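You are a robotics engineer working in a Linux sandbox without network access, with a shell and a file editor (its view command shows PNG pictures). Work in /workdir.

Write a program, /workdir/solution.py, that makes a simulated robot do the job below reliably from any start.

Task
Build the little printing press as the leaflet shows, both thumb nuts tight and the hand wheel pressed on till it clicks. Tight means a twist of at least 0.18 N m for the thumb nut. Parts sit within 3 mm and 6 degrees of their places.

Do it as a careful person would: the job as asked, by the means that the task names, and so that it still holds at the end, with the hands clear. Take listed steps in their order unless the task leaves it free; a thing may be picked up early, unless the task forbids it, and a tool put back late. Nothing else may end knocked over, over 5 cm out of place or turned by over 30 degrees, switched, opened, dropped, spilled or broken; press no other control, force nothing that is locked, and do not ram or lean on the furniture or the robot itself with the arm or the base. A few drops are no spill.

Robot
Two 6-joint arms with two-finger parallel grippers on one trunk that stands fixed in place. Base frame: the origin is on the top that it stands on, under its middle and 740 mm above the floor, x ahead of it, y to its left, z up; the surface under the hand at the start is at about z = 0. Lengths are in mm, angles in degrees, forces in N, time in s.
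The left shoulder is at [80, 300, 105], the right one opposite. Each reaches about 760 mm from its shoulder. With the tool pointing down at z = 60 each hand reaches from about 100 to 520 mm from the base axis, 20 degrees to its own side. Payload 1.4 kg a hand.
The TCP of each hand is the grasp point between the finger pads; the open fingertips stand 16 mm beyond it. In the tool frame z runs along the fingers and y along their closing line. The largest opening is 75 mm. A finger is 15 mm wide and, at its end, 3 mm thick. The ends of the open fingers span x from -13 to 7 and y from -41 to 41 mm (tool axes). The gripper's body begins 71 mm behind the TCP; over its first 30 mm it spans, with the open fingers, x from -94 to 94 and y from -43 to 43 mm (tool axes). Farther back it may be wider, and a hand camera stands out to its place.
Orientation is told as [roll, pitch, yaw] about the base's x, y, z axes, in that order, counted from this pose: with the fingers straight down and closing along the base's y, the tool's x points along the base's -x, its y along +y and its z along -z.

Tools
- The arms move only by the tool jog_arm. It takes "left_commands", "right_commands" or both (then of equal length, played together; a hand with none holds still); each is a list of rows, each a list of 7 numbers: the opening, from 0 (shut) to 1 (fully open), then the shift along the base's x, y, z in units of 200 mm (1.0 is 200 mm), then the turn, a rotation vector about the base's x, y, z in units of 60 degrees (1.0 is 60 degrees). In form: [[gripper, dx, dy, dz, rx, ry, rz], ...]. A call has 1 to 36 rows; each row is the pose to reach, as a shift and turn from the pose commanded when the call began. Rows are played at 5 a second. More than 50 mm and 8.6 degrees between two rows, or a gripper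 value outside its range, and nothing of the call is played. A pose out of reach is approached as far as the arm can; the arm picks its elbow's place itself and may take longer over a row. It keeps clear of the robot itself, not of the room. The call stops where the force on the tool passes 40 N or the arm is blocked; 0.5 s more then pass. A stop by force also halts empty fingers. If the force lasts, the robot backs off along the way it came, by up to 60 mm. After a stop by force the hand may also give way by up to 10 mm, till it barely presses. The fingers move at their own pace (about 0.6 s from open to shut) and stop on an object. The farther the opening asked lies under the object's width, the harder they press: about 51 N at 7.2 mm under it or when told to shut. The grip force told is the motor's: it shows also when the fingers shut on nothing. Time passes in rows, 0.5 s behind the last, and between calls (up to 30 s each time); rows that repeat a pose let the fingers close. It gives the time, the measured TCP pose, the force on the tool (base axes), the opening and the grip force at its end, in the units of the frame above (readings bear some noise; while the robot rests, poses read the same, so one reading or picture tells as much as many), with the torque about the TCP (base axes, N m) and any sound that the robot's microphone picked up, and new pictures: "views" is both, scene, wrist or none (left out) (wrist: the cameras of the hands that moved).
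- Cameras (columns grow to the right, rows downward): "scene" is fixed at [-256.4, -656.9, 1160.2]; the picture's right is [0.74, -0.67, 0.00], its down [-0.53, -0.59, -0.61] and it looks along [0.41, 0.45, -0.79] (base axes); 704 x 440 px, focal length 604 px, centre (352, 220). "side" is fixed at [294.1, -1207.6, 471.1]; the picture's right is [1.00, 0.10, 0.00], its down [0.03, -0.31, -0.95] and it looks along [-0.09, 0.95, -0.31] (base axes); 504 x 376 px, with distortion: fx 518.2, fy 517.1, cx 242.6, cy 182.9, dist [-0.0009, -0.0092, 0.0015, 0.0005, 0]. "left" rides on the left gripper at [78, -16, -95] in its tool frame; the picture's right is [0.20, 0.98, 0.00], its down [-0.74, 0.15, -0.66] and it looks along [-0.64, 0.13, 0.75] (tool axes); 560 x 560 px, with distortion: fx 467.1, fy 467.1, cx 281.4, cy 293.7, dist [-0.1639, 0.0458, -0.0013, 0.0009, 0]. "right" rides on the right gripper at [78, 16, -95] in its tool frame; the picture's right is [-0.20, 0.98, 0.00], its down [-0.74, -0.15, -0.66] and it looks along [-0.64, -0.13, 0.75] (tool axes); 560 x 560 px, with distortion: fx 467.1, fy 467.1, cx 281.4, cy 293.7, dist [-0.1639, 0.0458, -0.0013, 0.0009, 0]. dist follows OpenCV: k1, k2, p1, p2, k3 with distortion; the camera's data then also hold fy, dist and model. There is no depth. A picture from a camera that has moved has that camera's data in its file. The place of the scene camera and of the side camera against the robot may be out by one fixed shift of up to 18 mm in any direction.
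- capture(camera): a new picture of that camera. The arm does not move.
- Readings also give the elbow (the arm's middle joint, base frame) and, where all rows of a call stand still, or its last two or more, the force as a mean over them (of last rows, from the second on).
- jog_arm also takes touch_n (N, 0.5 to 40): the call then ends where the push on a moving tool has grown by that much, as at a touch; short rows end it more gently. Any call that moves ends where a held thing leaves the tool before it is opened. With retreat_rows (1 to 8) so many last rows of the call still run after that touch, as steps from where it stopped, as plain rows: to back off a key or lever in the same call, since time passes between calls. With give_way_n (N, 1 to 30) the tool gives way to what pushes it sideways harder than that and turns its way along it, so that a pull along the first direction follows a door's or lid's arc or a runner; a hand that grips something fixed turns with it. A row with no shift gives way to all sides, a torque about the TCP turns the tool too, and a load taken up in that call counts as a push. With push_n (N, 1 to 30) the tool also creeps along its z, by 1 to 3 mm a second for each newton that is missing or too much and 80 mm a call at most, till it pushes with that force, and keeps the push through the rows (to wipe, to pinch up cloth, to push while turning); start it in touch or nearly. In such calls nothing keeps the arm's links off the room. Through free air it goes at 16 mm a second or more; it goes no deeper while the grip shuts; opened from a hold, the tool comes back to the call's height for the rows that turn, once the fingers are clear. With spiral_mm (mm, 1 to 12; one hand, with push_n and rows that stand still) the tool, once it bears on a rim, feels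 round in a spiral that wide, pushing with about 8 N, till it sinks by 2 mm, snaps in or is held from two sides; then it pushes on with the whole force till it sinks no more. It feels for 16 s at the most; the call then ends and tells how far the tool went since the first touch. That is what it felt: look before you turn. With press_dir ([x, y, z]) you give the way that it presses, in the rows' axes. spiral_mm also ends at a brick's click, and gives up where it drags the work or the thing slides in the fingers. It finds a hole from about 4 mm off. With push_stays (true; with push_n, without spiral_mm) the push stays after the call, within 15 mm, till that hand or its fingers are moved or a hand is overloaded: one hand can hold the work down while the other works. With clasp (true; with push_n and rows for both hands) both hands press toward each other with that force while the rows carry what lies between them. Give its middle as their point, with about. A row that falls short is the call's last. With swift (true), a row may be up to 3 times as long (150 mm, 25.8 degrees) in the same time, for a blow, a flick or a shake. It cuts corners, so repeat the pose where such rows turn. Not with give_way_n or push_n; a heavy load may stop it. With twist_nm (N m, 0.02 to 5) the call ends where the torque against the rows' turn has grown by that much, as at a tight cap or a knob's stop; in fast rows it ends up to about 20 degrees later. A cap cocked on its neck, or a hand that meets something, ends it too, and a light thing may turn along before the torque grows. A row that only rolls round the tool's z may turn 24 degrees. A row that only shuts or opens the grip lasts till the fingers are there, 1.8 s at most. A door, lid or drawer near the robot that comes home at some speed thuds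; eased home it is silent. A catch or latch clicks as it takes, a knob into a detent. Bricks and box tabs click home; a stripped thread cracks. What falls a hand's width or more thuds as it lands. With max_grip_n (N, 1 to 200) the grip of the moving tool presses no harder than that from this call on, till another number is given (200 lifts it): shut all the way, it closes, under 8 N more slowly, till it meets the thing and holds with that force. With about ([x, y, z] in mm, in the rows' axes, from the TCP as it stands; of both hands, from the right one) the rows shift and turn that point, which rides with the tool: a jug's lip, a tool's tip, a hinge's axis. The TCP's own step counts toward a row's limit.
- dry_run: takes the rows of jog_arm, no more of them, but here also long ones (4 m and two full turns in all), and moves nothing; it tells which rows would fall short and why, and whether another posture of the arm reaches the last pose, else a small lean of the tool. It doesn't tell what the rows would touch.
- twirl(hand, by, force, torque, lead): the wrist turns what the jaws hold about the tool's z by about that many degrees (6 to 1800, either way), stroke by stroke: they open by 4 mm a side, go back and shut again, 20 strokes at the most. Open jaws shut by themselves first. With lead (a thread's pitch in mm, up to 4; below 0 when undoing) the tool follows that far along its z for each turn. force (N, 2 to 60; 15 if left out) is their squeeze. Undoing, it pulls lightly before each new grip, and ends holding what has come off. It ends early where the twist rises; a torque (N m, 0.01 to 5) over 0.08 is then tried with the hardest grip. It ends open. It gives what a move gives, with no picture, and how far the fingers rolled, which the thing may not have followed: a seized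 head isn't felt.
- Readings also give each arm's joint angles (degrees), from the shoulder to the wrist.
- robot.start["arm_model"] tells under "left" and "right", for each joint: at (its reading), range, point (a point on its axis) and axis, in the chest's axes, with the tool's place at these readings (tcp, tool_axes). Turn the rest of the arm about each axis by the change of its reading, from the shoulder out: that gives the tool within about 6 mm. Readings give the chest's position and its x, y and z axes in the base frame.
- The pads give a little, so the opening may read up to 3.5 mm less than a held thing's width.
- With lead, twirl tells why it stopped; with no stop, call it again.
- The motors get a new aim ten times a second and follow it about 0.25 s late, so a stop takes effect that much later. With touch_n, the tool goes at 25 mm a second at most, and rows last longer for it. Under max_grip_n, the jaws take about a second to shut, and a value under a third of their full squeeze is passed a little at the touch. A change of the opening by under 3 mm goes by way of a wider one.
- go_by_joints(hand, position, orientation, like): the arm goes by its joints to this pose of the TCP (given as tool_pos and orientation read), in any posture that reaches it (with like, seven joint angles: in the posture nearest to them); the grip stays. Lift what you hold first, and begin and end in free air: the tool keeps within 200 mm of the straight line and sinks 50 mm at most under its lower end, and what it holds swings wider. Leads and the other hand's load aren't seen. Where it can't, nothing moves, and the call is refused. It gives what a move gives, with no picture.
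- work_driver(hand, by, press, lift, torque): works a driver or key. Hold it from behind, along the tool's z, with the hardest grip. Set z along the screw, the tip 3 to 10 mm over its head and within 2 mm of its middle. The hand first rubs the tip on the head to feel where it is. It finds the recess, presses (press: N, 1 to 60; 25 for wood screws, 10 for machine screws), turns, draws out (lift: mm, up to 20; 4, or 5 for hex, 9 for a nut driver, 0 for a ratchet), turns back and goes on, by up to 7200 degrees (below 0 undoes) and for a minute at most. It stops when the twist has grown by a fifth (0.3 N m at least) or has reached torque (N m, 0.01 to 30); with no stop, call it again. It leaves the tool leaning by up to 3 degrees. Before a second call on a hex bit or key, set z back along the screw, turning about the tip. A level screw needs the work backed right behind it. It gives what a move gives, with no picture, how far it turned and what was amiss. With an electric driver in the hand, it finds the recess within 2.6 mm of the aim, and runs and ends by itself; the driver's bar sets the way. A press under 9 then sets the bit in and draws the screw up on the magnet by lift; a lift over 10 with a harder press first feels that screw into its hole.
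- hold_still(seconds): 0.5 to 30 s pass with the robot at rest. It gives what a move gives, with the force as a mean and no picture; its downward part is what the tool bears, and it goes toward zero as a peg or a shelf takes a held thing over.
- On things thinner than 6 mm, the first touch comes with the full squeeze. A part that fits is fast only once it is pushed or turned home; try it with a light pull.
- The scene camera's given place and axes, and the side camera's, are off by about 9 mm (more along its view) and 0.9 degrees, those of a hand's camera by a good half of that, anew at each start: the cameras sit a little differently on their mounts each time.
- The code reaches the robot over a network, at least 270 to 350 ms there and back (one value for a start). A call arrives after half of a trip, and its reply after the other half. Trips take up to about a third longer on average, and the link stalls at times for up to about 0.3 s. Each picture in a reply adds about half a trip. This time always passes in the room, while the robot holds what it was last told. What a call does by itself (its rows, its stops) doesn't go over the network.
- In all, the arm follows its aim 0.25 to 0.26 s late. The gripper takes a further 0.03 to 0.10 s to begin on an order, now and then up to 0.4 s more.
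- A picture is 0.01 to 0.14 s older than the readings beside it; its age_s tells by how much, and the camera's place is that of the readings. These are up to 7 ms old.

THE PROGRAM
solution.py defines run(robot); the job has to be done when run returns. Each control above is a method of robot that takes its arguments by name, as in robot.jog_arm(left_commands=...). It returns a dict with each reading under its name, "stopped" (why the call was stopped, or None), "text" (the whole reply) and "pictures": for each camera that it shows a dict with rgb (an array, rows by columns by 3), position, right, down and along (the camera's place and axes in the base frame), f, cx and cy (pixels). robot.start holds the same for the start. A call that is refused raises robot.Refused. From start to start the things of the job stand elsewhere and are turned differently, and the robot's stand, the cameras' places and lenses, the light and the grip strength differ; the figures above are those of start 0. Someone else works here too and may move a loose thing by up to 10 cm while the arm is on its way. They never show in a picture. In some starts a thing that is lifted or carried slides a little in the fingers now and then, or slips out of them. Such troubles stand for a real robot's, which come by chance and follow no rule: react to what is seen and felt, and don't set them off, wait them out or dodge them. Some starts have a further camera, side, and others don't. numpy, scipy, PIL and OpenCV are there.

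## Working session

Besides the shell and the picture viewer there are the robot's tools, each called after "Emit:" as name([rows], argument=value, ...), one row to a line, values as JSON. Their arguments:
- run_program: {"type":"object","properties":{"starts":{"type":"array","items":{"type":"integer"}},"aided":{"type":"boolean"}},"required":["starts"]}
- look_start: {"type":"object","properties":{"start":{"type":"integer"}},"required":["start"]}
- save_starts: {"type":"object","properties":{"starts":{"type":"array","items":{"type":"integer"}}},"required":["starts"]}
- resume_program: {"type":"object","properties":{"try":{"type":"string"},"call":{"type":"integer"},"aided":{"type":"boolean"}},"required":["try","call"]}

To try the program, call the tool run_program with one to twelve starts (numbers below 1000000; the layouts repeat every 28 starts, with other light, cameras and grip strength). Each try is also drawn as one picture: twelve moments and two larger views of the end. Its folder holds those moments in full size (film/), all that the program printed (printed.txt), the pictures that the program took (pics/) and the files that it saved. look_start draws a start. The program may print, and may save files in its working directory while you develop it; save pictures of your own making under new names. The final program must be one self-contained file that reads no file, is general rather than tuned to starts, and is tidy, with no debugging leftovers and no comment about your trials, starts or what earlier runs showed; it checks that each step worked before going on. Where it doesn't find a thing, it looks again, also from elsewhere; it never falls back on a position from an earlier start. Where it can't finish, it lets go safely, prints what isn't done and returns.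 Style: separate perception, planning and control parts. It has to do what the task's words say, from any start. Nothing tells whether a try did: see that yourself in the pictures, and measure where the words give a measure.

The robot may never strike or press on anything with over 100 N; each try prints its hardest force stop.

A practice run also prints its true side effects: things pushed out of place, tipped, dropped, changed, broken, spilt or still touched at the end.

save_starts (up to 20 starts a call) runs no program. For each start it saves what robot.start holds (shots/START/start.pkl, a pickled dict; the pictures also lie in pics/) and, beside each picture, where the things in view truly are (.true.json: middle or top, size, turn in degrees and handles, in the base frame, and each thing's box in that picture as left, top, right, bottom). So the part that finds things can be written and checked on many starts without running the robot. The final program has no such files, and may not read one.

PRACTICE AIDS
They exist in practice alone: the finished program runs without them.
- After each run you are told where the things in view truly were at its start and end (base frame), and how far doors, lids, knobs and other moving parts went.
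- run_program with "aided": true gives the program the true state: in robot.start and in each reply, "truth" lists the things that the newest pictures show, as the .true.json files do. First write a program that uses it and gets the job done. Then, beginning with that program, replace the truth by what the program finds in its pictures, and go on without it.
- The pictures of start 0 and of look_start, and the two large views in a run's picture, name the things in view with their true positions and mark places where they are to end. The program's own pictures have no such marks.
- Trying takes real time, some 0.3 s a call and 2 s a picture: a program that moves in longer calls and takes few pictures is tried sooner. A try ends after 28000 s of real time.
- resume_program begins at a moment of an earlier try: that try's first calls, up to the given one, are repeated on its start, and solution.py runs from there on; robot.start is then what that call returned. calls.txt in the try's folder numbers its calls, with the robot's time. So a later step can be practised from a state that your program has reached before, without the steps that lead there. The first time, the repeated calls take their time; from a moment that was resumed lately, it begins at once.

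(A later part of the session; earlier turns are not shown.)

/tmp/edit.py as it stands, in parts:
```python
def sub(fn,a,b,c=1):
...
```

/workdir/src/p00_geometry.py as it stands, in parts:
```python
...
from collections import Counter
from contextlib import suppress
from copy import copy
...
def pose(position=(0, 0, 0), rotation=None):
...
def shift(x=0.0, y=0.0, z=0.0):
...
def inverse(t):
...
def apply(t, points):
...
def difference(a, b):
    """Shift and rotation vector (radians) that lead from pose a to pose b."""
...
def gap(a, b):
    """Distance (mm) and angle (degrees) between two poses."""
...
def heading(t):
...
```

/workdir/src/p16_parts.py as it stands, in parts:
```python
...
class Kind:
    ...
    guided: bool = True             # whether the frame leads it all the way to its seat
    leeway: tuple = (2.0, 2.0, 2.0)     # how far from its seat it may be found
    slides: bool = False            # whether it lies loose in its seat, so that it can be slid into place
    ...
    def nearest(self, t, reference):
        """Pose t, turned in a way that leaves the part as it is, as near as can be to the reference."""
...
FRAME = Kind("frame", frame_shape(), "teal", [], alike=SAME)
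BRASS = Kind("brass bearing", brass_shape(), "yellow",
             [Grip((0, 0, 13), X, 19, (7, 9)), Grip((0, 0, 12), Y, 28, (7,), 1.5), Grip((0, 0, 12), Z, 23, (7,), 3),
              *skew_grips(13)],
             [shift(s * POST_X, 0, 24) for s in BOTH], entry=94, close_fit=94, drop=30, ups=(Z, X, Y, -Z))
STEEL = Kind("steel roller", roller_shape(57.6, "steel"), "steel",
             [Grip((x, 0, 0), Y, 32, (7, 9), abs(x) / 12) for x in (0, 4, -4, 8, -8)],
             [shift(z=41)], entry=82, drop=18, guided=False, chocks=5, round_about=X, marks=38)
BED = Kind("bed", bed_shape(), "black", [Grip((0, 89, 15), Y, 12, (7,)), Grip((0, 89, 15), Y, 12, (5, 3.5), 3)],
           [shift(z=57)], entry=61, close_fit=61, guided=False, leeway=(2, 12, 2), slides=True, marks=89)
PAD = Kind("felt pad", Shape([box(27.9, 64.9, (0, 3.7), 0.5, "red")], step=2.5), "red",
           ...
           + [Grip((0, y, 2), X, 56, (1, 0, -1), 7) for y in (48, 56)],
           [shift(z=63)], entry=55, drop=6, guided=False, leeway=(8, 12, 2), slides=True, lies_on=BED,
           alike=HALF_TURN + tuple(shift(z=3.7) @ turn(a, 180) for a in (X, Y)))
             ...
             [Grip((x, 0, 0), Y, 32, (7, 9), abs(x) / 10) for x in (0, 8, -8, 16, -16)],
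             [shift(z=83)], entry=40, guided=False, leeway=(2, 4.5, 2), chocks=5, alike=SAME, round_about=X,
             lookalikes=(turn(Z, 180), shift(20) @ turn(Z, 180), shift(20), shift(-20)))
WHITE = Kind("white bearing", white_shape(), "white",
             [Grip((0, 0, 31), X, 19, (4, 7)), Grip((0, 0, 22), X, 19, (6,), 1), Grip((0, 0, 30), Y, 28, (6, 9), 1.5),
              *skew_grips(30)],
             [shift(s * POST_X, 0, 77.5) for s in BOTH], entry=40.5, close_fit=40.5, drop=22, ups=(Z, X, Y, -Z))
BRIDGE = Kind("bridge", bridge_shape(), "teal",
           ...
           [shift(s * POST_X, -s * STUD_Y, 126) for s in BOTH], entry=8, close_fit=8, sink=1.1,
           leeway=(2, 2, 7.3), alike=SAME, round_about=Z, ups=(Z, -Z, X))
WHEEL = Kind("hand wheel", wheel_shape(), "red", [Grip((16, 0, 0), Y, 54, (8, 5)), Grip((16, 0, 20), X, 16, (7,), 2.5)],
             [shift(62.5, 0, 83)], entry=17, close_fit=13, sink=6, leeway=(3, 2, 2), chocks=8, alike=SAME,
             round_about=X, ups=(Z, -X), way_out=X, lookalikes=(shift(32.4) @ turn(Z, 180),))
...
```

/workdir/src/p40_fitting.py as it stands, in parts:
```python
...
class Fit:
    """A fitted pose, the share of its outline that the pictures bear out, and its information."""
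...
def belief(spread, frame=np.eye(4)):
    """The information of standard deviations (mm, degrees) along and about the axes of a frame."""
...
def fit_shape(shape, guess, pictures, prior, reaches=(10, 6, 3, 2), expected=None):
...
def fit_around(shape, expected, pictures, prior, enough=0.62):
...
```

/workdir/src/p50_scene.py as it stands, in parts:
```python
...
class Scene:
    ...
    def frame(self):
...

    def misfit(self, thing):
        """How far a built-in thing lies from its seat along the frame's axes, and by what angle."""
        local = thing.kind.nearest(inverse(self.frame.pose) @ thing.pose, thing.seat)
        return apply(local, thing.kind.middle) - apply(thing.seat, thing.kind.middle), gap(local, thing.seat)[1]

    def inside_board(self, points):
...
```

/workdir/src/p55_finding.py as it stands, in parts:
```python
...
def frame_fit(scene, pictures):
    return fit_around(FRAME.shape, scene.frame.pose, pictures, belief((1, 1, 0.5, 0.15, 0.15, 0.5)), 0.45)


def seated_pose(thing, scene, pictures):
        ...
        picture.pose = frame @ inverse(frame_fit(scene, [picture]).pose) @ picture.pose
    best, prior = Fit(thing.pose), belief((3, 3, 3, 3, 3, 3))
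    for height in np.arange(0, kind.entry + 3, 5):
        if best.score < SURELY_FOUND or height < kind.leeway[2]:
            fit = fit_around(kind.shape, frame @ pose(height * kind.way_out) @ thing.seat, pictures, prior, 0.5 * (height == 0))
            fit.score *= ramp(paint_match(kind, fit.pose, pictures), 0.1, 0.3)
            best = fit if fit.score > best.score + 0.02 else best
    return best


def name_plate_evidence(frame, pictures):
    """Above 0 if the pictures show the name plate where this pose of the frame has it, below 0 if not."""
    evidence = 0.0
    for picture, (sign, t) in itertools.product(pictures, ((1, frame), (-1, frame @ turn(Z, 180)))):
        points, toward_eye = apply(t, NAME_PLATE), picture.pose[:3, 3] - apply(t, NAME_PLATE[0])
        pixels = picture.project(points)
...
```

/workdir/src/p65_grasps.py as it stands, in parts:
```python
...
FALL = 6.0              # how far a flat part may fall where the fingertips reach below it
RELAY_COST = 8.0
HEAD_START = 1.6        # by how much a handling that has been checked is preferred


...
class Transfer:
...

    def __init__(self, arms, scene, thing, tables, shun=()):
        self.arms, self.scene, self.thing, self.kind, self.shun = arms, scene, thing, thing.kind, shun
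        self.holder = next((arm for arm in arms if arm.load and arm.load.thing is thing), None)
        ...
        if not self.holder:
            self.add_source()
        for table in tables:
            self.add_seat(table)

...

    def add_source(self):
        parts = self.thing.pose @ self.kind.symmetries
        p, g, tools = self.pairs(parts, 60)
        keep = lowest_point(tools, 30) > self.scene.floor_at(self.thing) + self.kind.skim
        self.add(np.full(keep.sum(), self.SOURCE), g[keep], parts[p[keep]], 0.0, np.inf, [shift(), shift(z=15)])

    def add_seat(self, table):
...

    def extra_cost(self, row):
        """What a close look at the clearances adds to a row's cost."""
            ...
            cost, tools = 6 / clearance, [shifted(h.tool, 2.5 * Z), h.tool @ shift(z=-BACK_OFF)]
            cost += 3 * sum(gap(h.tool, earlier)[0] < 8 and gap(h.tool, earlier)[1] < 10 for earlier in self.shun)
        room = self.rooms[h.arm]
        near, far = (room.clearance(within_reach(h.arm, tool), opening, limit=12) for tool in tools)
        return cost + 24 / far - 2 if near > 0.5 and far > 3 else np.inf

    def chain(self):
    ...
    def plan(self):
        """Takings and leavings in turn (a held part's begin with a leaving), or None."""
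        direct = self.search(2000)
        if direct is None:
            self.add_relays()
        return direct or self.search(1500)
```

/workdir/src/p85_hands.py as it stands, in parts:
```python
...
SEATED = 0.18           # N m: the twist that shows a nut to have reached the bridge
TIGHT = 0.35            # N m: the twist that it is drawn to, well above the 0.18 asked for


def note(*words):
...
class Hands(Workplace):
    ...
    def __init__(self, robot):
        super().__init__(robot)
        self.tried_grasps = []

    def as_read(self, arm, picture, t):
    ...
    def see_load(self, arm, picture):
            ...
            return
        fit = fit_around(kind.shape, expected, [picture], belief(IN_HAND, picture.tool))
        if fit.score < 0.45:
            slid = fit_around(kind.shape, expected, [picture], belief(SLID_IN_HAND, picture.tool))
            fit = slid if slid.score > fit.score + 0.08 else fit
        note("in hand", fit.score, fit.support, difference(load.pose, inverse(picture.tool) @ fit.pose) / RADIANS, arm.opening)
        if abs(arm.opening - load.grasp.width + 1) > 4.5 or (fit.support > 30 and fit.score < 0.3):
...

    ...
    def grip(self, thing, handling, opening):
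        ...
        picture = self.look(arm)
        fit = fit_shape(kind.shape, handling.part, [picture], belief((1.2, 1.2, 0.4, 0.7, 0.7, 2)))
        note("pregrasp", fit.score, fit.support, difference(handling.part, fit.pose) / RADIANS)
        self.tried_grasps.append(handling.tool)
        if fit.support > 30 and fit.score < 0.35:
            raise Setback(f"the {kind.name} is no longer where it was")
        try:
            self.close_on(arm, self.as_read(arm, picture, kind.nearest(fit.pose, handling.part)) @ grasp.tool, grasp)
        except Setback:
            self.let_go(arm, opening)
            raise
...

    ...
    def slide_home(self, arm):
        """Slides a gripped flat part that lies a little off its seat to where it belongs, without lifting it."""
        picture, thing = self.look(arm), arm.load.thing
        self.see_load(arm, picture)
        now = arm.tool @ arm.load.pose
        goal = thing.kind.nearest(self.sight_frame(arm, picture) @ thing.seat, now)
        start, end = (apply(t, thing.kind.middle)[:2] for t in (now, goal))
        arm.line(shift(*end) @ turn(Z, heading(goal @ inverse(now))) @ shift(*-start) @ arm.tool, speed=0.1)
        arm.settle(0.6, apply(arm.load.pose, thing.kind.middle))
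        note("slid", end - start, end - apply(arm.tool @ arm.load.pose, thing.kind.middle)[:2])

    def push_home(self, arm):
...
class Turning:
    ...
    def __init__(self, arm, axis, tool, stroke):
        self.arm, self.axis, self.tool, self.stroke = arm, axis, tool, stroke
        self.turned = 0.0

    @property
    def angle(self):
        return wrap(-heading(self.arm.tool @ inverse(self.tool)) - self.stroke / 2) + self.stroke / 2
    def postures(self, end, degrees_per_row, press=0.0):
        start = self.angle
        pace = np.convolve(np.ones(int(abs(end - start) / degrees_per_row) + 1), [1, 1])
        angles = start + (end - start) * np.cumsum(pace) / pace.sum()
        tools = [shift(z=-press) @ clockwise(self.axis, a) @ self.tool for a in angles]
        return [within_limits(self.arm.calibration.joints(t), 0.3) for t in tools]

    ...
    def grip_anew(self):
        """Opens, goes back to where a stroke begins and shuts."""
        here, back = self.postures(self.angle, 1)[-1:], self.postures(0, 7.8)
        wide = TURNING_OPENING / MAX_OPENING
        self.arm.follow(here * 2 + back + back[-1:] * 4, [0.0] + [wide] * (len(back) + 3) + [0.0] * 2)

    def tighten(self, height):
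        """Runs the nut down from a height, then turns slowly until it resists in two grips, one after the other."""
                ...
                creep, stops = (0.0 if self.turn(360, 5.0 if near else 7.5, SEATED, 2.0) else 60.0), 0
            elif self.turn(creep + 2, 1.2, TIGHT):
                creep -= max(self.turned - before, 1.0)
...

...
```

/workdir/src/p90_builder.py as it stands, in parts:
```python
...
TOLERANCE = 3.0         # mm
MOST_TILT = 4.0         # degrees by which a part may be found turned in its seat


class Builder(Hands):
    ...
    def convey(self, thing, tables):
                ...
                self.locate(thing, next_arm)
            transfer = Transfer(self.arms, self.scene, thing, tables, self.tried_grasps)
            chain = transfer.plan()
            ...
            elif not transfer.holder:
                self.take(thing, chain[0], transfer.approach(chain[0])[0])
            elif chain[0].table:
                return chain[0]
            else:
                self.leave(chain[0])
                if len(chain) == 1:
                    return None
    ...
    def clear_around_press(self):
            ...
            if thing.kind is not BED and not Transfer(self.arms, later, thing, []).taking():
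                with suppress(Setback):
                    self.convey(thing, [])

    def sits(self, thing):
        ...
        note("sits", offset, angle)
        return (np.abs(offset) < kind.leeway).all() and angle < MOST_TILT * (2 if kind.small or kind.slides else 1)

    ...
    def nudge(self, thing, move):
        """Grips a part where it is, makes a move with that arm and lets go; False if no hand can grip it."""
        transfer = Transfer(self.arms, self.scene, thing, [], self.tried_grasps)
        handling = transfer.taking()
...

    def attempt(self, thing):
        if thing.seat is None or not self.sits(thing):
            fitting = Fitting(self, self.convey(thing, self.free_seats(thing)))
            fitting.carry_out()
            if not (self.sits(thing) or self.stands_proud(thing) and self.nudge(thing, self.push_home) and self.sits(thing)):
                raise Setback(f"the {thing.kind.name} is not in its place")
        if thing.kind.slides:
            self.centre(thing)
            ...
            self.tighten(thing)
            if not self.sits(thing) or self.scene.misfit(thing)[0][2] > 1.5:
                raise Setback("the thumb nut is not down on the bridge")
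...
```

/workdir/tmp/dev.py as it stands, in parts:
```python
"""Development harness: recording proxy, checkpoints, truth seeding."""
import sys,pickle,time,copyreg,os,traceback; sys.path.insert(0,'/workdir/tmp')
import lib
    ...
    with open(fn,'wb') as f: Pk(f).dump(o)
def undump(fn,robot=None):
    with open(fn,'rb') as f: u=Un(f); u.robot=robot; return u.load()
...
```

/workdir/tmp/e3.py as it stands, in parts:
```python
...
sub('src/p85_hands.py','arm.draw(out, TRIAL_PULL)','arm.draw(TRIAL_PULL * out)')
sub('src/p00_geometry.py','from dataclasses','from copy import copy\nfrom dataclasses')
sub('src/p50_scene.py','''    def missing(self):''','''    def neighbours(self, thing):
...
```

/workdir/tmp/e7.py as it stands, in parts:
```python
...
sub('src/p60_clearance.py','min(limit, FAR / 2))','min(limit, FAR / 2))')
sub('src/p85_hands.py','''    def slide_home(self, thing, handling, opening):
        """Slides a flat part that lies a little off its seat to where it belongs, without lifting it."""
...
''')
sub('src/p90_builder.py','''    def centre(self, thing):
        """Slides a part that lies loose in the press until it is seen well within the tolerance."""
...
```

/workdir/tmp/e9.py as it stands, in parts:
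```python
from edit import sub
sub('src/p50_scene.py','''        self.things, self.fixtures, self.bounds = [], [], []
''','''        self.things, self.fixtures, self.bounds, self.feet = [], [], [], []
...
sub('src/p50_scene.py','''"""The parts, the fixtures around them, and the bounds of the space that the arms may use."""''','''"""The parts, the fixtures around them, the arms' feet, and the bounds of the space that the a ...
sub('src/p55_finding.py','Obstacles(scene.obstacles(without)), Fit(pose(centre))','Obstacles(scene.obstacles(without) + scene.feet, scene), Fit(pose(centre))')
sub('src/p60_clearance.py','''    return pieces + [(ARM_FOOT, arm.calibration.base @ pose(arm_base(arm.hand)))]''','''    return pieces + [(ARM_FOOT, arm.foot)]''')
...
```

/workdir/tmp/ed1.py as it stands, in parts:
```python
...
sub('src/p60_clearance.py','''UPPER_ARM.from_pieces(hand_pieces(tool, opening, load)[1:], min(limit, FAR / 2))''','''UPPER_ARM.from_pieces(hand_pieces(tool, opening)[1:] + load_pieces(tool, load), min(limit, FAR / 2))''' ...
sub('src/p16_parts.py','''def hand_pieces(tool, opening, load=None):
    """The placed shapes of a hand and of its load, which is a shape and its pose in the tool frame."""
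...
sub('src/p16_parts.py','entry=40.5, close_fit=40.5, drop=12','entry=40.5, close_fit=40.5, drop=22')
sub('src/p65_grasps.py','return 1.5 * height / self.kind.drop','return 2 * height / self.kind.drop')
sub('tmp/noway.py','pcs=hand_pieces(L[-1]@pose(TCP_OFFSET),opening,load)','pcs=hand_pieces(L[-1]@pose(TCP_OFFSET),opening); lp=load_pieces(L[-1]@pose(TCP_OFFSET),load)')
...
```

```bash
cd /workdir; grep -h "slid\|review\|nudge" runs/029_start{79,82,91,101,103}/dev.txt | cut -c1-150; grep -h END runs/029_start{79,82,91,101,103}/dev.txt | cut -c1-420; grep -n "nudge" -A9 runs/029_start79/dev.txt | cut -c1-130 | head -50
```

```text
[467 171/1177s]  p111 review bed [-0.5 -0.5  0.4] 0.9
[472 174/1189s]  p113 review felt pad [ 0.2 -0.4  0.6] 0.4
[881 218/2289s]  p159 review bed [-0.6 -0.9  1.2] 0.92
[885 222/2300s]  p161 review felt pad [-2.8 -0.4  0.1] 0.9
[885 224/2302s]  p161 nudge r tcp[436.  19.  87.] lean23 w56 q[ 28.  47.  54.  80. -22. 101.] g[ 0. 53. 18.]
[905 225/2330s]  p163 slid [3.6 0.2] [ 1.2 -0.2]
[913 231/2349s]  p165 nudge r tcp[436.  20.  87.] lean23 w56 q[ 28.  47.  53.  80. -22. 102.] g[ 0. 53. 18.]
[930 232/2373s]  p167 slid [ 2.7 -0.6] [ 1.6 -0.5]
[938 236/2389s]  p169 nudge r tcp[436.  20.  87.] lean23 w56 q[ 28.  48.  53.  81. -22. 101.] g[ 0. 53. 18.]
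[956 237/2410s]  p171 slid [ 2.8 -0.8] [ 1.4 -1.2]
[964 241/2426s]  p173 nudge r tcp[439.  12.  87.] lean23 w56 q[ 27.  48.  53.  81. -22. 100.] g[ 0. 61. 18.]
[977 241/2443s]  p175 slid [ 2.  -0.7] [ 0.1 -0.4]
[492 205/1294s]  p120 review bed [0.4 0.9 0.5] 0.12
[497 207/1305s]  p122 review felt pad [-0.9  0.8  0.4] 0.63
[900 271/2384s]  p176 review bed [0.9 1.6 0.5] 0.54
[900 271/2384s]  p176 nudge l tcp[276. 260.  86.] lean6 w12 q[-13.  -6. 119.  65.   3.  21.] g[-2. 89. 24.]
[913 272/2404s]  p178 slid [-1.7 -0.5] [-0.6 -0. ]
[927 277/2432s]  p182 review felt pad [-0.   1.1 -2. ] 1.58
[258 131/812s]  p67 nudge l tcp[311. 191.  87.] lean7 w12 q[-22.   2. 110.  63.  -4. -34.] g[-2. 89. 24.]
[270 132/831s]  p69 slid [-0.1  2.3] [-0.1  0.3]
[401 159/1057s]  p97 nudge l tcp[285. 102. 129.] lean16 w19 q[-42.   1. 103.  64.   9.  35.] g[-0.  4. 42.]
[458 171/1165s]  p110 review bed [-0.7 -0.1  0. ] 0.58
[462 176/1178s]  p112 review felt pad [ 0.1 -0.3  0.7] 0.14
[863 219/2310s]  p159 review bed [-0.9 -0.3  0. ] 0.32
[867 223/2321s]  p161 review felt pad [0.7 0.  0.4] 0.39
[463 326/1406s]  p110 review bed [-1.   0.7  0.1] 0.46
[467 332/1419s]  p112 review felt pad [0.3 0.9 0.4] 0.62
[746 377/2267s]  p154 review bed [-0.8  0.6 -0.6] 0.42
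[750 380/2277s]  p156 review felt pad [-1.5  1.  -0.9] 0.86
[750 381/2278s]  p156 nudge l tcp[381. 204.  86.] lean1 w56 q[-20.  30.  76.  76.   3. -14.] g[-0. 55. 17.]
[766 382/2298s]  p158 slid [-1.  -1.3] [-0.8 -0.9]
[774 387/2317s]  p160 nudge l tcp[370. 203.  86.] lean0 w56 q[-20.  28.  79.  75.   3. -15.] g[-0. 44. 16.]
[788 387/2338s]  p162 slid [-1.5 -1.6] [-0.1 -0.3]
[436 248/1282s]  p112 review bed [ 0.  -0.1  0.5] 0.39
[440 253/1295s]  p114 review felt pad [ 0.5 -1.1  0.5] 0.38
[826 292/2408s]  p155 review bed [-0.  -0.4 -1.2] 0.17
[830 295/2417s]  p157 review felt pad [ 2.1 -0.6 -0.5] 1.06
[830 296/2418s]  p157 nudge r tcp[411.  27.  87.] lean14 w56 q[ 34.  36.  69.  69. -14. 111.] g[ -0.  59. -14.]
[846 296/2440s]  p159 slid [-2.2  0.3] [-1.4  0.5]
[855 303/2460s]  p161 nudge l tcp[378. 144.  87.] lean30 w56 q[  -9.    2.  122.   44.   27. -115.] g[ 0. 63. 17.]
[873 304/2486s]  p163 slid [-2.7  0.8] [-1.  -0.4]
[987 244/2461s] END white[0.6,-0.9,-0.5]/0/0 brass[0.1,-0.4,0.5]/-1/0 white[0.1,-0.4,-0.5]/0/0 steel[-0.3,-1.0,0.0]/-1/90 black[0.4,0.1,0.0]/0/90 bed[0.0,0.0,0.2]/1/0 felt [-1.9,0.6,0.2]/0/0 bridg[-0.3,-1.0,0.1]/0/0 thumb[-0.1,-0.5,0.2]/0/0 thumb[-0.1,-0.5,0.2]/0/0 hand [-0.6,0.6,0.0]/1/90
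[929 277/2435s] END brass[-0.8,-0.1,0.5]/0/0 white[-0.2,-0.9,-0.5]/0/0 brass[0.2,0.9,-0.5]/0/0 white[-0.0,-0.5,-0.5]/0/0 steel[0.0,0.0,0.0]/0/90 black[-2.2,-0.7,0.0]/1/90 bed[0.8,0.6,0.2]/0/0 felt [-2.0,1.1,0.2]/0/0 bridg[0.8,0.6,0.1]/0/0 thumb[-0.3,-0.7,0.2]/0/0 thumb[-0.5,0.1,0.2]/0/0 hand [-1.6,-1.4,0.0]/0/90
[869 223/2325s] END brass[0.1,0.6,0.5]/0/0 white[0.1,0.6,-0.5]/0/0 brass[0.1,0.4,0.5]/0/0 white[0.1,0.4,-0.5]/0/0 steel[1.0,-0.2,0.0]/0/90 black[1.2,-0.3,0.0]/0/90 bed[-1.0,0.2,0.2]/0/0 felt [1.2,0.8,0.2]/0/0 bridg[0.0,-0.0,0.1]/0/0 thumb[0.6,0.9,0.2]/0/0 thumb[-0.4,0.1,0.2]/0/0 hand [1.1,0.3,0.0]/0/90
[798 391/2360s] END brass[-0.1,-0.2,0.5]/0/0 white[0.9,-0.1,-0.5]/0/0 brass[0.1,0.2,0.5]/0/0 white[0.2,-0.8,-0.5]/0/0 steel[2.0,0.1,0.0]/0/90 black[0.0,-0.3,0.0]/-0/90 bed[-0.1,1.0,0.2]/0/0 felt [0.0,0.0,0.2]/0/0 bridg[0.0,0.0,0.1]/0/0 thumb[0.4,-0.1,0.2]/0/0 thumb[0.6,0.2,0.2]/0/0 hand [-0.4,-0.8,0.0]/0/90
[883 307/2506s] END brass[0.6,-0.1,0.5]/0/0 white[-1.1,1.4,-0.5]/0/0 brass[0.4,-0.2,0.5]/0/0 white[-0.6,0.1,-0.5]/0/0 steel[1.0,-0.3,0.0]/0/90 black[-0.3,1.5,0.0]/0/90 bed[0.3,1.0,0.2]/0/0 felt [1.2,0.7,0.2]/1/0 bridg[0.3,1.0,0.1]/1/0 thumb[0.2,0.3,0.2]/0/0 thumb[-0.2,-0.3,0.2]/0/0 hand [-0.6,1.9,0.0]/0/90
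368:[885 224/2302s]  p161 nudge r tcp[436.  19.  87.] lean23 w56 q[ 28.  47.  54.  80. -22. 101.] g[ 0. 53. 18.]
369-[889 224/2309s]  p162 pregrasp 0.96 62 [ 0.5  0.2  0.2 -0.4  0.  -0. ]
370-[899 224/2319s]  p162 closed 55.0 56 [-1.9 -0.4 -0.8 -0.2  0.7  0.1]
371-[900 225/2321s]  p163 in hand 0.92 44 [ 0.9  1.3  0.4 -1.  -1.7  0.7] 55.0
372-[900 225/2321s]  p163 frame 0.86 51 [-0.2  0.2 -0.2  0.1  0.  -0. ]
373-[905 225/2330s]  p163 slid [3.6 0.2] [ 1.2 -0.2]
374-[913 229/2347s]  p165 examine felt pad 2 0.91 206 [ -1.9  -1.6  -0.3  -2.3   2.1 179.6]
375:[913 231/2349s]  p165 nudge r tcp[436.  20.  87.] lean23 w56 q[ 28.  47.  53.  80. -22. 102.] g[ 0. 53. 18.]
376-[916 232/2354s]  p166 pregrasp 0.96 62 [ 0.2  0.4 -0.1  0.   0.  -0.2]
377-[924 232/2363s]  p166 closed 55.0 56 [-0.9 -0.9 -1.3 -0.2  0.4 -0.1]
378-[925 232/2365s]  p167 in hand 0.95 43 [ 0.4  0.7 -0.  -0.5 -1.3  0.3] 55.0
379-[925 232/2365s]  p167 frame 0.83 51 [-0.   0.2 -0.1 -0.   0.1  0. ]
380-[930 232/2373s]  p167 slid [ 2.7 -0.6] [ 1.6 -0.5]
381-[938 235/2388s]  p169 examine felt pad 2 0.9 194 [ -1.4  -1.4  -0.1  -0.9   1.2 179.9]
382:[938 236/2389s]  p169 nudge r tcp[436.  20.  87.] lean23 w56 q[ 28.  48.  53.  81. -22. 101.] g[ 0. 53. 18.]
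383-[941 237/2394s]  p170 pregrasp 0.96 62 [ 0.   0.2  0.2 -0.3 -0.  -0.1]
384-[950 237/2401s]  p170 closed 54.7 56 [-0.  -0.3 -0.7 -0.1  0.1 -0.1]
385-[951 237/2402s]  p171 in hand 0.95 44 [ 0.   0.5  0.7 -0.3 -0.3  0.3] 54.7
386-[951 237/2402s]  p171 frame 0.85 52 [ 0.   0.3  0.  -0.   0.1  0.1]
387-[956 237/2410s]  p171 slid [ 2.8 -0.8] [ 1.4 -1.2]
388-[964 240/2424s]  p173 examine felt pad 2 0.91 195 [ -1.6  -2.   -0.1  -0.9   0.2 179.9]
389:[964 241/2426s]  p173 nudge r tcp[439.  12.  87.] lean23 w56 q[ 27.  48.  53.  81. -22. 100.] g[ 0. 61. 18.]
390-[967 241/2430s]  p174 pregrasp 0.96 62 [ 0.1  0.3  0.  -0.1 -0.  -0.1]
391-[974 241/2438s]  p174 closed 54.6 56 [ 0.4 -0.3 -0.2 -0.   0.1 -0.2]
392-[975 241/2439s]  p175 in hand 0.96 47 [ 0.3  0.2 -0.1 -0.1 -0.3  0. ] 54.6
393-[975 241/2439s]  p175 frame 0.82 43 [-0.3  0.3 -0.4  0.1  0.   0.1]
394-[977 241/2443s]  p175 slid [ 2.  -0.7] [ 0.1 -0.4]
395-[985 244/2457s]  p177 examine felt pad 2 0.91 194 [  -2.3   -0.9   -0.3   -0.5   -0.3 -180. ]
396-[985 244/2457s] PRINT The press is built.
397-[987 244/2461s] END white[0.6,-0.9,-0.5]/0/0 brass[0.1,-0.4,0.5]/-1/0 white[0.1,-0.4,-0.5]/0/0 steel[-0.3,-1.0,0.0]/-1/90 blac
```

```bash
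cd /workdir; export OMP_NUM_THREADS=1; cat > tmp/ed2.py <<'E'
import sys; sys.path.insert(0,'/workdir/tmp')
from edit import sub
H='src/p85_hands.py'; G='src/p65_grasps.py'; B='src/p90_builder.py'; F='src/p55_finding.py'; P='src/p16_parts.py'; S='src/p50_scene.py'
# --- turning
sub(H,'''TIGHT = 0.35            # N m: the twist that it is drawn to, well above the 0.18 asked for
''','''TIGHT = 0.35            # N m: the twist that it is drawn to, well above the 0.18 asked for
TIGHT_LAG = 3.2         # degrees by which the soft wrist falls behind under that twist
''')
sub(H,'''        self.turned = 0.0

    @property
    def angle''','''        self.turned, self.lower = 0.0, 0.0

    @property
    def angle''')
sub(H,'tools = [shift(z=-press) @ clockwise','tools = [shift(z=-press - self.lower) @ clockwise')
sub(H,'''        start = self.angle
        free = self.arm.follow(self.postures(min(start + most, self.stroke), degrees_per_row, press), twist_nm=torque)
        self.turned += self.angle - start
''','''        start, end = self.angle, min(self.angle + most, self.stroke)
        free = self.arm.follow(self.postures(end, degrees_per_row, press), twist_nm=torque) and self.angle > end - TIGHT_LAG
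        self.turned += self.angle - start
''')
sub(H,'''        """Opens, goes back to where a stroke begins and shuts."""''','''        """Opens, goes back to where a stroke begins and shuts; learns how far friction leaves the hand too high."""''')
sub(H,'''[0.0] + [wide] * (len(back) + 3) + [0.0] * 2)
''','''[0.0] + [wide] * (len(back) + 3) + [0.0] * 2)
        self.lower = float(np.clip(self.lower + 0.6 * (self.arm.tool[2, 3] - self.tool[2, 3]), -5, 7))
''')
sub(H,'elif self.turn(creep + 2, 1.2, TIGHT):','elif self.turn(20, 1.2, TIGHT):')
# --- fits with a fall-back
sub('src/p40_fitting.py','''            best = fit if fit.score > best.score + 0.02 else best
    return best''','''            best = fit if fit.score > best.score + 0.02 else best
    return best


def fit_unless_moved(shape, expected, pictures, narrow, wide, enough=0.62):
    """Fits with a narrow prior, and with a wide one if that fails and the wide one does clearly better."""
    fit = fit_around(shape, expected, pictures, narrow, enough)
    moved = fit_around(shape, expected, pictures, wide) if fit.score < 0.5 else fit
    return moved if moved.score > fit.score + 0.08 else fit''')
sub(H,'''        fit = fit_around(kind.shape, expected, [picture], belief(IN_HAND, picture.tool))
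        if fit.score < 0.45:
            slid = fit_around(kind.shape, expected, [picture], belief(SLID_IN_HAND, picture.tool))
            fit = slid if slid.score > fit.score + 0.08 else fit
''','''        fit = fit_unless_moved(kind.shape, expected, [picture], *(belief(b, picture.tool) for b in (IN_HAND, SLID_IN_HAND)))
''')
sub(F,'''    return fit_around(FRAME.shape, scene.frame.pose, pictures, belief((1, 1, 0.5, 0.15, 0.15, 0.5)), 0.45)''',
'''    still, pushed = belief((1, 1, 0.5, 0.15, 0.15, 0.5)), belief((5, 5, 0.5, 0.15, 0.15, 3))
    return fit_unless_moved(FRAME.shape, scene.frame.pose, pictures, still, pushed, 0.5)''')
sub(F,'''    best, prior = Fit(thing.pose), belief((3, 3, 3, 3, 3, 3))
    for height in np.arange(0, kind.entry + 3, 5):
        if best.score < SURELY_FOUND or height < kind.leeway[2]:
            fit = fit_around(kind.shape, frame @ pose(height * kind.way_out) @ thing.seat, pictures, prior, 0.5 * (height == 0))
            fit.score *= ramp(paint_match(kind, fit.pose, pictures), 0.1, 0.3)
            best = fit if fit.score > best.score + 0.02 else best
    return best
''','''
    def fit_at(height, spread):
        expected = frame @ pose(height * kind.way_out) @ thing.seat
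        fit = fit_around(kind.shape, expected, pictures, belief(spread), 0.6 * (height == 0))
        return replace(fit, score=fit.score * ramp(paint_match(kind, fit.pose, pictures), 0.1, 0.3))

    resting, loose = fit_at(0, (3, 3, 0.2, 0.3, 0.3, 3)), []
    for height in np.arange(0, kind.entry + 3, 5):
        if height < kind.leeway[2] or max(fit.score for fit in loose + [resting]) < SURELY_FOUND:
            loose.append(fit_at(height, [3] * 6))
    best = max(loose, key=lambda fit: fit.score)
    return best if best.score > resting.score + 0.04 else resting
''')
# --- leeway
sub(P,'''    leeway: tuple = (2.0, 2.0, 2.0)     # how far from its seat it may be found''','''    leeway: tuple = (2, 2, 2, 4)    # how far from its seat it may be found along x, y and z, and at what angle''')
sub(P,'entry=94, close_fit=94, drop=30, ups','entry=94, close_fit=94, drop=30, leeway=(2, 2, 2, 8),\n             ups')
sub(P,'entry=82, drop=18, guided=False, chocks=5, round_about=X, marks=38)','entry=82, drop=18, guided=False, leeway=(4, 3, 3, 6), chocks=5, round_about=X, marks=38)')
sub(P,'leeway=(2, 12, 2), slides=True','leeway=(2.5, 12, 2, 8), slides=True')
sub(P,'leeway=(8, 12, 2)','leeway=(8, 12, 2, 10)')
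sub(P,'leeway=(2, 4.5, 2)','leeway=(2.5, 4.5, 2, 5)')
sub(P,'close_fit=40.5, drop=22, ups','close_fit=40.5, drop=22, leeway=(2, 2, 2, 8),\n             ups')
sub(P,'leeway=(2, 2, 7.3)','leeway=(2.5, 2.5, 9, 10)')
sub(P,'leeway=(3, 2, 2)','leeway=(3.5, 2.5, 2.5, 6)')
sub(B,'MOST_TILT = 4.0         # degrees by which a part may be found turned in its seat\n','')
sub(B,'''        return (np.abs(offset) < kind.leeway).all() and angle < MOST_TILT * (2 if kind.small or kind.slides else 1)''',
'''        return bool((np.r_[np.abs(offset[:2]), offset[2], angle] < kind.leeway).all())''')
sub(B,'self.scene.misfit(thing)[0][2] > 1.5:','self.scene.misfit(thing)[0][2] > TOLERANCE - 0.5:')
# --- home
sub(S,'''    def misfit(self, thing):
        """How far a built-in thing lies from its seat along the frame's axes, and by what angle."""
        local = thing.kind.nearest(inverse(self.frame.pose) @ thing.pose, thing.seat)
        return apply(local, thing.kind.middle) - apply(thing.seat, thing.kind.middle), gap(local, thing.seat)[1]
''','''    def home(self, thing):
        """Where in the frame a built-in thing belongs; it follows a part that bears it half way."""
        return pose(sum((self.misfit(t)[0] * (0.5, 0.5, 0) for t in self.beneath(thing)), np.zeros(3))) @ thing.seat

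    def misfit(self, thing):
        """How far a built-in thing lies from there along the frame's axes, and by what angle."""
        home = self.home(thing)
        local = thing.kind.nearest(inverse(self.frame.pose) @ thing.pose, home)
        return apply(local, thing.kind.middle) - apply(home, thing.kind.middle), gap(local, home)[1]
''')
sub(H,'''        picture, thing = self.look(arm), arm.load.thing
        self.see_load(arm, picture)
        now = arm.tool @ arm.load.pose
        goal = thing.kind.nearest(self.sight_frame(arm, picture) @ thing.seat, now)
        start, end = (apply(t, thing.kind.middle)[:2] for t in (now, goal))
        arm.line(shift(*end) @ turn(Z, heading(goal @ inverse(now))) @ shift(*-start) @ arm.tool, speed=0.1)
        arm.settle(0.6, apply(arm.load.pose, thing.kind.middle))
        note("slid", end - start, end - apply(arm.tool @ arm.load.pose, thing.kind.middle)[:2])
''','''        kind, home, slack = arm.load.thing.kind, self.scene.home(arm.load.thing), arm.bias
        for _ in range(4):
            picture = self.look(arm)
            self.see_load(arm, picture)
            now = arm.tool @ arm.load.pose
            goal = kind.nearest(self.sight_frame(arm, picture) @ home, now)
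            (start, end), angle = (apply(t, kind.middle)[:2] for t in (now, goal)), heading(goal @ inverse(now))
            note("slide", end - start, angle)
            if np.linalg.norm(end - start) < 0.7 and abs(angle) < 1.5:
                break
            arm.line(shift(*end) @ turn(Z, angle) @ shift(*-start) @ arm.tool, speed=0.1)
            arm.settle(0.5, apply(arm.load.pose, kind.middle))
        arm.bias = slack
''')
# --- shunning what failed
sub('src/p00_geometry.py','from contextlib import suppress','from contextlib import contextmanager, suppress')
sub(H,'''        self.tried_grasps = []
''','''        self.failures = []

    @contextmanager
    def trying(self, handling):
        """Notes the tool's pose in a handling that ends in a setback, so that others are preferred from then on."""
        try:
            yield
        except Setback:
            self.failures.append(handling.tool)
            raise
''')
sub(H,'''        fit = fit_shape(kind.shape, handling.part, [picture], belief((1.2, 1.2, 0.4, 0.7, 0.7, 2)))
        note("pregrasp", fit.score, fit.support, difference(handling.part, fit.pose) / RADIANS)
        self.tried_grasps.append(handling.tool)
''','''        fit = fit_shape(kind.shape, thing.pose, [picture], belief((1.2, 1.2, 0.4, 0.7, 0.7, 2)))
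        note("pregrasp", fit.score, fit.support, difference(thing.pose, fit.pose) / RADIANS)
''')
sub(H,'''        try:
            self.close_on(arm, self.as_read(arm, picture, kind.nearest(fit.pose, handling.part)) @ grasp.tool, grasp)
''','''        correction = self.as_read(arm, picture, kind.nearest(fit.pose, thing.pose)) @ inverse(thing.pose)
        try:
            self.close_on(arm, correction @ handling.tool, grasp)
''')
sub(B,'tables, self.tried_grasps)','tables, self.failures)')
sub(B,'[], self.tried_grasps)','[], self.failures)')
sub(B,'''                self.take(thing, chain[0], transfer.approach(chain[0])[0])
''','''                with self.trying(chain[0]):
                    self.take(thing, chain[0], transfer.approach(chain[0])[0])
''')
sub(B,'''                self.leave(chain[0])
''','''                with self.trying(chain[0]):
                    self.leave(chain[0])
''')
sub(B,'''        with suppress(Setback):
            self.grip(thing''','''        with suppress(Setback), self.trying(handling):
            self.grip(thing''')
sub(B,'''    def attempt(self, thing):
        if thing.seat is None or not self.sits(thing):
            fitting = Fitting(self, self.convey(thing, self.free_seats(thing)))
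            fitting.carry_out()
            if not (self.sits(thing) or self.stands_proud(thing) and self.nudge(thing, self.push_home) and self.sits(thing)):
                raise Setback(f"the {thing.kind.name} is not in its place")
''','''    def put_in(self, thing):
        handling = self.convey(thing, self.free_seats(thing))
        with self.trying(handling):
            Fitting(self, handling).carry_out()
            if not (self.sits(thing) or self.stands_proud(thing) and self.nudge(thing, self.push_home) and self.sits(thing)):
                raise Setback(f"the {thing.kind.name} is not in its place")

    def attempt(self, thing):
        if thing.seat is None or not self.sits(thing):
            self.put_in(thing)
''')
sub(G,'''RELAY_COST = 8.0
''','''RELAY_COST = 8.0
FAILURE_COST = 5.0
''')
sub(G,'''            cost += 3 * sum(gap(h.tool, earlier)[0] < 8 and gap(h.tool, earlier)[1] < 10 for earlier in self.shun)
''','')
sub(G,'''        return cost + 24 / far - 2 if near > 0.5 and far > 3 else np.inf
''','''        return cost + FAILURE_COST * self.failed(h) + 24 / far - 2 if near > 0.5 and far > 3 else np.inf
''')
sub(G,'''    def extra_cost(self, row):''','''    def failed(self, handling):
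        """How often a handling like this one has failed."""
        return sum(distance < 8 and angle < 10 for distance, angle in (gap(handling.tool, t) for t in self.failures))

    def extra_cost(self, row):''')
sub(G,'''thing, tables, shun=()):
        self.arms, self.scene, self.thing, self.kind, self.shun = arms, scene, thing, thing.kind, shun''','''thing, tables, failures=()):
        self.arms, self.scene, self.thing, self.kind, self.failures = arms, scene, thing, thing.kind, failures''')
# --- tipped
sub(G,'''            self.add_source()
''','''            self.add_source(thing.pose)
''')
sub(G,'''    def add_source(self):
        parts = self.thing.pose @ self.kind.symmetries
''','''    def add_source(self, t, cost=0.0):
        parts = t @ self.kind.symmetries
''')
sub(G,'parts[p[keep]], 0.0, np.inf, [shift(), shift(z=15)])\n','''parts[p[keep]], cost, np.inf, [shift(), shift(z=15)])

    def add_tipped(self):
        """Grasps that meet a small part at a slant, so that the closing fingers have to tip it straight."""
        if self.kind.small and not self.holder and self.thing.seat is None:
            for axis, angle in itertools.product((X, Y, Z), (-22, -11, 11, 22)):
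                tip = pose(self.kind.middle) @ turn(axis, angle) @ pose(-self.kind.middle)
                self.add_source(self.thing.pose @ tip, abs(angle) / 3)
''')
sub(G,'''        direct = self.search(2000)
        if direct is None:
            self.add_relays()
        return direct or self.search(1500)''','''        chain = self.search(2000)
        for widen in (self.add_relays, self.add_tipped):
            if chain is None or sum(map(self.failed, chain)) > 1:
                widen()
                chain = self.search(1500) or chain
        return chain''')
E
python3 tmp/ed2.py && python3 build.py; sed -i 's/^def undump(fn,robot=None):/def _bs(s,d):\n    s.__dict__.update(d); s.__dict__.setdefault("failures",[])\nBuilder.__setstate__=_bs\ndef undump(fn,robot=None):/' tmp/dev.py; cat > tmp/d2.py <<'E'
from diag import *
b=ck(29,87,'brass0'); th=[t for t in b.scene.loose() if t.kind is BRASS][0]; t0=time.time()
pl=Transfer(b.arms,b.scene,th,b.free_seats(th)).plan(); print([rel(h) for h in pl],time.time()-t0)
b=ck(29,86,'white0'); th=[t for t in b.scene.loose() if t.kind is WHITE][0]; t0=time.time()
pl=Transfer(b.arms,b.scene,th,b.free_seats(th)).plan(); print(pl and [rel(h) for h in pl],time.time()-t0)
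h=pl[-1]; print(h.table.release(inverse(b.scene.frame.pose)@h.tool,h.grasp.width))
E
cd tmp; python3 d2.py
```

```text
['l tcp[160. 292.  26.] lean19 w19 q[-14.  -9. 141.  68. -10. -34.] g[ 0. -3. 21.]', 'l tcp[420. 258.  27.] lean30 w19 q[ 13.  28. 103.  57.  29. -77.] g[ 0. -3. 21.]', 'l tcp[420. 254.  26.] lean0 w19 q[ -1.  22. 101.  59.  -1. -91.] g[-0.  1. 20.]', 'l tcp[272. 159.  50.] lean0 w19 q[-44.   1. 121.  61.  -0.  86.] g[-0.  1. 20.]'] 5.157175779342651
None 0.8185338973999023Traceback (most recent call last):
  File "/workdir/tmp/d2.py", line 6, in <module>
    h=pl[-1]; print(h.table.release(inverse(b.scene.frame.pose)@h.tool,h.grasp.width))
      ~~^^^^
TypeError: 'NoneType' object is not subscriptable
```

```bash
cd /workdir/tmp; export OMP_NUM_THREADS=1; cat > d4.py <<'E'
from diag import *
import re
b=ck(29,86,'white0'); th=[t for t in b.scene.loose() if t.kind is WHITE][0]
print(b.scene.frame.pose.round(2), b.arms[0].foot[:3,3], [a.calibration.values.round(1) for a in b.arms])
for tb in b.free_seats(th):
    print(tb.seat[:3,3],(b.scene.frame.pose@tb.seat)[:3,3])
    tr=Transfer(b.arms,b.scene,th,[tb]); res=[]
    for r in tr.tables:
        h=tr.handling(r); local=inverse(b.scene.frame.pose)@h.tool; rl=tb.release(local,h.grasp.width)
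        room=tr.rooms[h.arm]; hh=min(rl[0],22)
        res.append((rl,' '.join(noway.parts_of(room,within_reach(h.arm,shifted(h.tool,z*Z)),h.grasp.width+5,None) for z in (hh,WHITE.entry+25)),rel(h)))
    print(len(res),Counter((r[2][0],np.isfinite(r[0][0]),re.sub(r'[-\d]','',r[1])) for r in res))
    for r in sorted([r for r in res if np.isfinite(r[0][0])],key=lambda r:-min(int(x[1:]) for x in r[1].split()))[:12]: print(np.round(r[0],1),r[1],r[2])
E
python3 d4.py
```

```text
[[ -0.99   0.15   0.   354.23]
 [ -0.15  -0.99   0.   292.17]
 [  0.     0.     1.     5.31]
 [  0.     0.     0.     1.  ]] [ 38.72 292.8  104.89] [array([-21.2,  -7.2,  -0.1,   0.2,  -0.7,   0.8,   0. ,   0.1,  -0.7,  -2. ,   2. ,   0.6,   0. ,   0. ,   0.1,   0.3,   0.6,   0. ,  -0.1,  -0. ,  -0. ,  -0. ,  -0. ,  -0. ,   0.6,  -3.2,   2.6,
        -0.2,  -0.2,  -0.2]), array([ 3.3, -8.3, -1.3, -0.4, -0.7,  0.5,  0. , -0. , -0.2,  2.9,  0.3, -0.9,  0. ,  0. ,  0. ,  0.2,  0.7,  0. , -0.1, -0. , -0. , -0. , -0. , -0. ,  2. , -0.7,  2.1,  0.2, -0.4, -0.4])]
[-46.    0.   77.5] [399.89 299.19  82.69]
28 Counter({('l', np.False_, 'h h'): 17, ('l', np.False_, 'h u'): 5, ('r', np.False_, 'h h'): 4, ('r', np.True_, 'h h'): 2})
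[1.  3.2] h-5 h7 r tcp[402. 287. 114.] lean82 w19 q[ 50.  59.  54. -17. -48.  -6.] g[-0. 12. 31.]
[10.   1.2] h-5 h5 r tcp[401. 289. 105.] lean82 w19 q[ 50.  60.  54. -18. -48.  -6.] g[-0. 10. 22.]
```

```bash
cd /workdir; export OMP_NUM_THREADS=1; sed -n 60,156p src/p30_calibration.py; cd tmp; cat > d5.py <<'E'
from diag import *
import glob
out=[]
for f in sorted(glob.glob('/workdir/runs/02[69]_*/ck_stock.pkl')):
    try: b=undump(f)[0]
    except Exception as e: print(f,e); continue
    out.append([a.calibration.values.copy() for a in b.arms]); print(f[14:27],*[a.calibration.values[6:12].round(1) for a in b.arms],*[a.calibration.values[3:5].round(1) for a in b.arms])
pickle.dump(out,open('cals.pkl','wb')); print(np.std(np.array(out).reshape(-1,30),0).round(1))
E
python3 d5.py
```

```text
    def tool(self, q, play=0.0):
        return self.links(q, play)[-1] @ pose(TCP_OFFSET)

    def joints(self, tool):
        """The joint readings at which the tool has this true pose (or these, roughly)."""
        q = backward(self.hand, inverse(self.base) @ tool)
        if q.ndim > 1 or np.isnan(q).any():
            return q - np.radians(self.values[self.ZERO])
        return q - self.joint_errors(q - np.radians(self.values[self.ZERO]), 0.0)

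    def camera(self, q, play):
        """The camera's pose and its slopes by the calibration's values."""
        links = self.links(q, play)
        camera = links[-1] @ pose(TCP_OFFSET) @ self.mount
        joints = np.stack([carried(link, camera)[:, 3:] @ axis for link, axis in zip(links, JOINT_AXES)], 1)
        foot = carried(pose(apply(self.base, arm_base(self.hand))), camera)
        return camera, np.hstack([foot, joints, joints * gravity_torques(links), joints * play,
                                  carried(camera, camera)])

    def refit(self, rounds=1):
        for _ in range(rounds):
            normal, pull = np.diag(self.SPREAD ** -2.0), (self.MEAN - self.values) / self.SPREAD ** 2
            for s in self.sightings:
                camera, slopes = self.camera(s.q, s.play)
                miss, weight = difference(camera, s.pose), np.linalg.inv(s.noise + self.SCATTER)
                if len(self.sightings) > 6:
                    weight = weight / (1 + miss @ weight @ miss / 40)
                normal += slopes.T @ weight @ slopes
                pull += slopes.T @ weight @ miss
            if self.finger_sighting is not None:
                mount, weight = self.finger_sighting
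                slopes = carried(self.mount, self.mount)
                normal[self.MOUNT, self.MOUNT] += slopes.T @ weight @ slopes
                pull[self.MOUNT] += slopes.T @ weight @ difference(self.mount, mount)
            self.covariance = np.linalg.inv(normal)
            self.values = self.values + self.covariance @ pull

    def sight(self, picture, q, play):
        """Measures the camera's pose on the grid, up to whole squares; None if too little of it shows."""
        camera, slopes = self.camera(q, play)
        doubt = np.sqrt(np.diag(slopes @ self.covariance @ slopes.T))
        found = locate_on_grid(grid_line_points(picture), shift(z=-BOARD_TOP) @ camera, doubt[:3].max() > 3)
        if found is None:
            return None
        return Sighting(q, play, shift(z=BOARD_TOP) @ found[0], np.linalg.inv(found[1] + 1e-6 * np.eye(6)))

    def learn(self, sighting):
        """Takes the sighting in if, moved by whole squares, it agrees with what is known."""
        camera, slopes = self.camera(sighting.q, sighting.play)
        weight = np.linalg.inv(slopes @ self.covariance @ slopes.T + sighting.noise + self.SCATTER)
        nearest = np.round((camera - sighting.pose)[:2, 3] / GRID_PITCH)
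        options = [shift(*(nearest + step) * GRID_PITCH) @ sighting.pose
                   for step in itertools.product((-1, 0, 1), repeat=2)]
        surprise = [difference(camera, t) @ weight @ difference(camera, t) for t in options]
        if min(surprise) > 60:
            return False
        sighting.pose = options[int(np.argmin(surprise))]
        self.sightings = self.sightings[:16] + self.sightings[16:][-40:] + [sighting]
        self.refit(3 if len(self.sightings) < 6 else 1)
        return True

    def learn_afresh(self, sightings):
        """Starts from the one sighting that most of the others agree with."""
        def start_from(first):
            self.forget()
            return sum(self.learn(s) for s in sorted(sightings, key=lambda s: np.abs(s.q - first.q).sum()))

        counts = []
        for first in sightings:
            counts.append(start_from(first))
            if counts[-1] >= 0.8 * len(sightings):
                return
        if counts:
            start_from(sightings[int(np.argmax(counts))])

    def move_world(self, squares):
        for s in self.sightings:
            s.pose = shift(*squares * GRID_PITCH) @ s.pose
        self.values[:2] += squares * GRID_PITCH
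        self.refit(2)

    def best_pose(self, q, play, sighting):
        """The camera's pose from the readings and the grid together."""
        camera = self.camera(q, play)[0]
        if not any(sighting is s for s in self.sightings):
            return camera
        gain = self.SCATTER @ np.linalg.inv(self.SCATTER + sighting.noise)
        return displaced(camera, gain @ difference(camera, sighting.pose))


def tie_together(left, right, start):
    """Shifts the right arm's world by whole squares so that both arms agree on it."""
    read = [read_pose(start, c.hand) for c in (left, right)]
    true = [c.tool(backward(c.hand, t))[:3, 3] for c, t in zip((left, right), read)]
    yaw = (left.values[5] + right.values[5]) / 2
    expected = true[0] + apply(turn(Z, yaw), read[1][:3, 3] - read[0][:3, 3])
    right.move_world(np.round((expected - true[1])[:2] / GRID_PITCH))
026_start68/c [ 0.   0.2 -0.5  0.  -0.   4.3] [-0.   0.9  0.2 -0.6  0.9  6.8] [-0.1 -0.7] [ 0.3 -1.7]
026_start69/c [-0.   0.3 -0.2  0.1  1.3  1.5] [-0.   0.1  0.1 -5.1  0.5 -0.3] [-0.  -1.2] [-0.2 -0.5]
026_start70/c [ 0.  -0.1 -0.3  4.   3.  -1.7] [ 0.  -0.4 -0.4 -2.6 -0.6 -3.7] [-0.  -0.4] [-0.2 -0.6]
026_start71/c [-0.   0.1 -0.3 -0.5 -1.8  0.9] [ 0.   0.4 -0.2 -2.5  0.6  0.3] [-0.2 -0.8] [-0.2 -1.1]
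026_start72/c [ 0.  -0.2  0.2 -4.1 -3.   3.4] [0.  0.1 0.4 2.3 2.  0.6] [-0.4 -0.7] [ 0.2 -1. ]
026_start73/c [ 0.  -0.1 -0.1 -2.  -2.7 -2.9] [ 0.   0.4 -0.1 -1.   1.3 -1.7] [-0.2 -0.7] [ 0.4 -0.9]
026_start74/c [ 0.  -0.1 -0.2 -1.6 -0.8  2. ] [ 0.   0.2  0.   3.2 -0.1  2.5] [-0.1 -0.6] [ 0.2 -1. ]
026_start75/c [ 0.   0.2 -0.5 -0.3  0.6 -2.7] [-0.   0.4 -0.4  2.1 -0.4 -3.4] [ 0.  -0.8] [-0.  -1.1]
029_start100/ [ 0.  -0.3 -0.1 -4.1 -2.9  3.6] [0.  0.4 0.1 2.4 1.9 0.4] [-0.4 -0.7] [ 0.4 -1.2]
029_start101/ [ 0.   0.2 -0.2 -1.8 -2.6 -3.1] [ 0.   0.1  0.2 -1.2  1.3 -1.7] [-0.2 -0.9] [ 0.3 -0.8]
029_start103/ [-0.   0.3 -0.4 -0.5  0.6 -2.4] [ 0.   0.2 -0.2  2.  -0.3 -2.5] [ 0.  -0.9] [-0.1 -1.1]
029_start79/c [ 0.   0.8 -0.5  0.9  0.9 -0.3] [ 0.  -0.6 -0.1 -6.5 -0.7  1.2] [-0.  -1.4] [-0.4 -0.1]
029_start82/c [-0.   0.2 -0.5 -3.5 -0.2  0.9] [ 0.   0.1  0.1  2.9 -0.9 -5.5] [-0.  -0.6] [-0.4 -0.9]
029_start86/c [ 0.   0.2 -0.8 -1.9  1.9  0.6] [ 0.   0.2 -0.2  2.8  0.3 -1. ] [ 0.2 -0.7] [-0.3 -0.7]
029_start87/c [-0.  -0.2  0.2 -2.9  0.6 -2.1] [-0.   0.2  0.2 -1.7 -1.1 -2.3] [ 0.  -0.6] [-0.2 -1.2]
029_start91/c [ 0.   0.2 -0.8 -0.9  0.4  0.1] [ 0.  -0.1 -0.3 -2.5  1.3 -0.2] [-0.  -0.6] [-0.  -0.6]
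[20.5 11.9  1.9  0.2  0.3  1.8  0.   0.3  0.3  2.5  1.5  2.6  0.   0.   0.   0.   0.1  0.   0.   0.   0.   0.   0.   0.   2.4  2.7  7.1  0.3  0.3  0.3]
```

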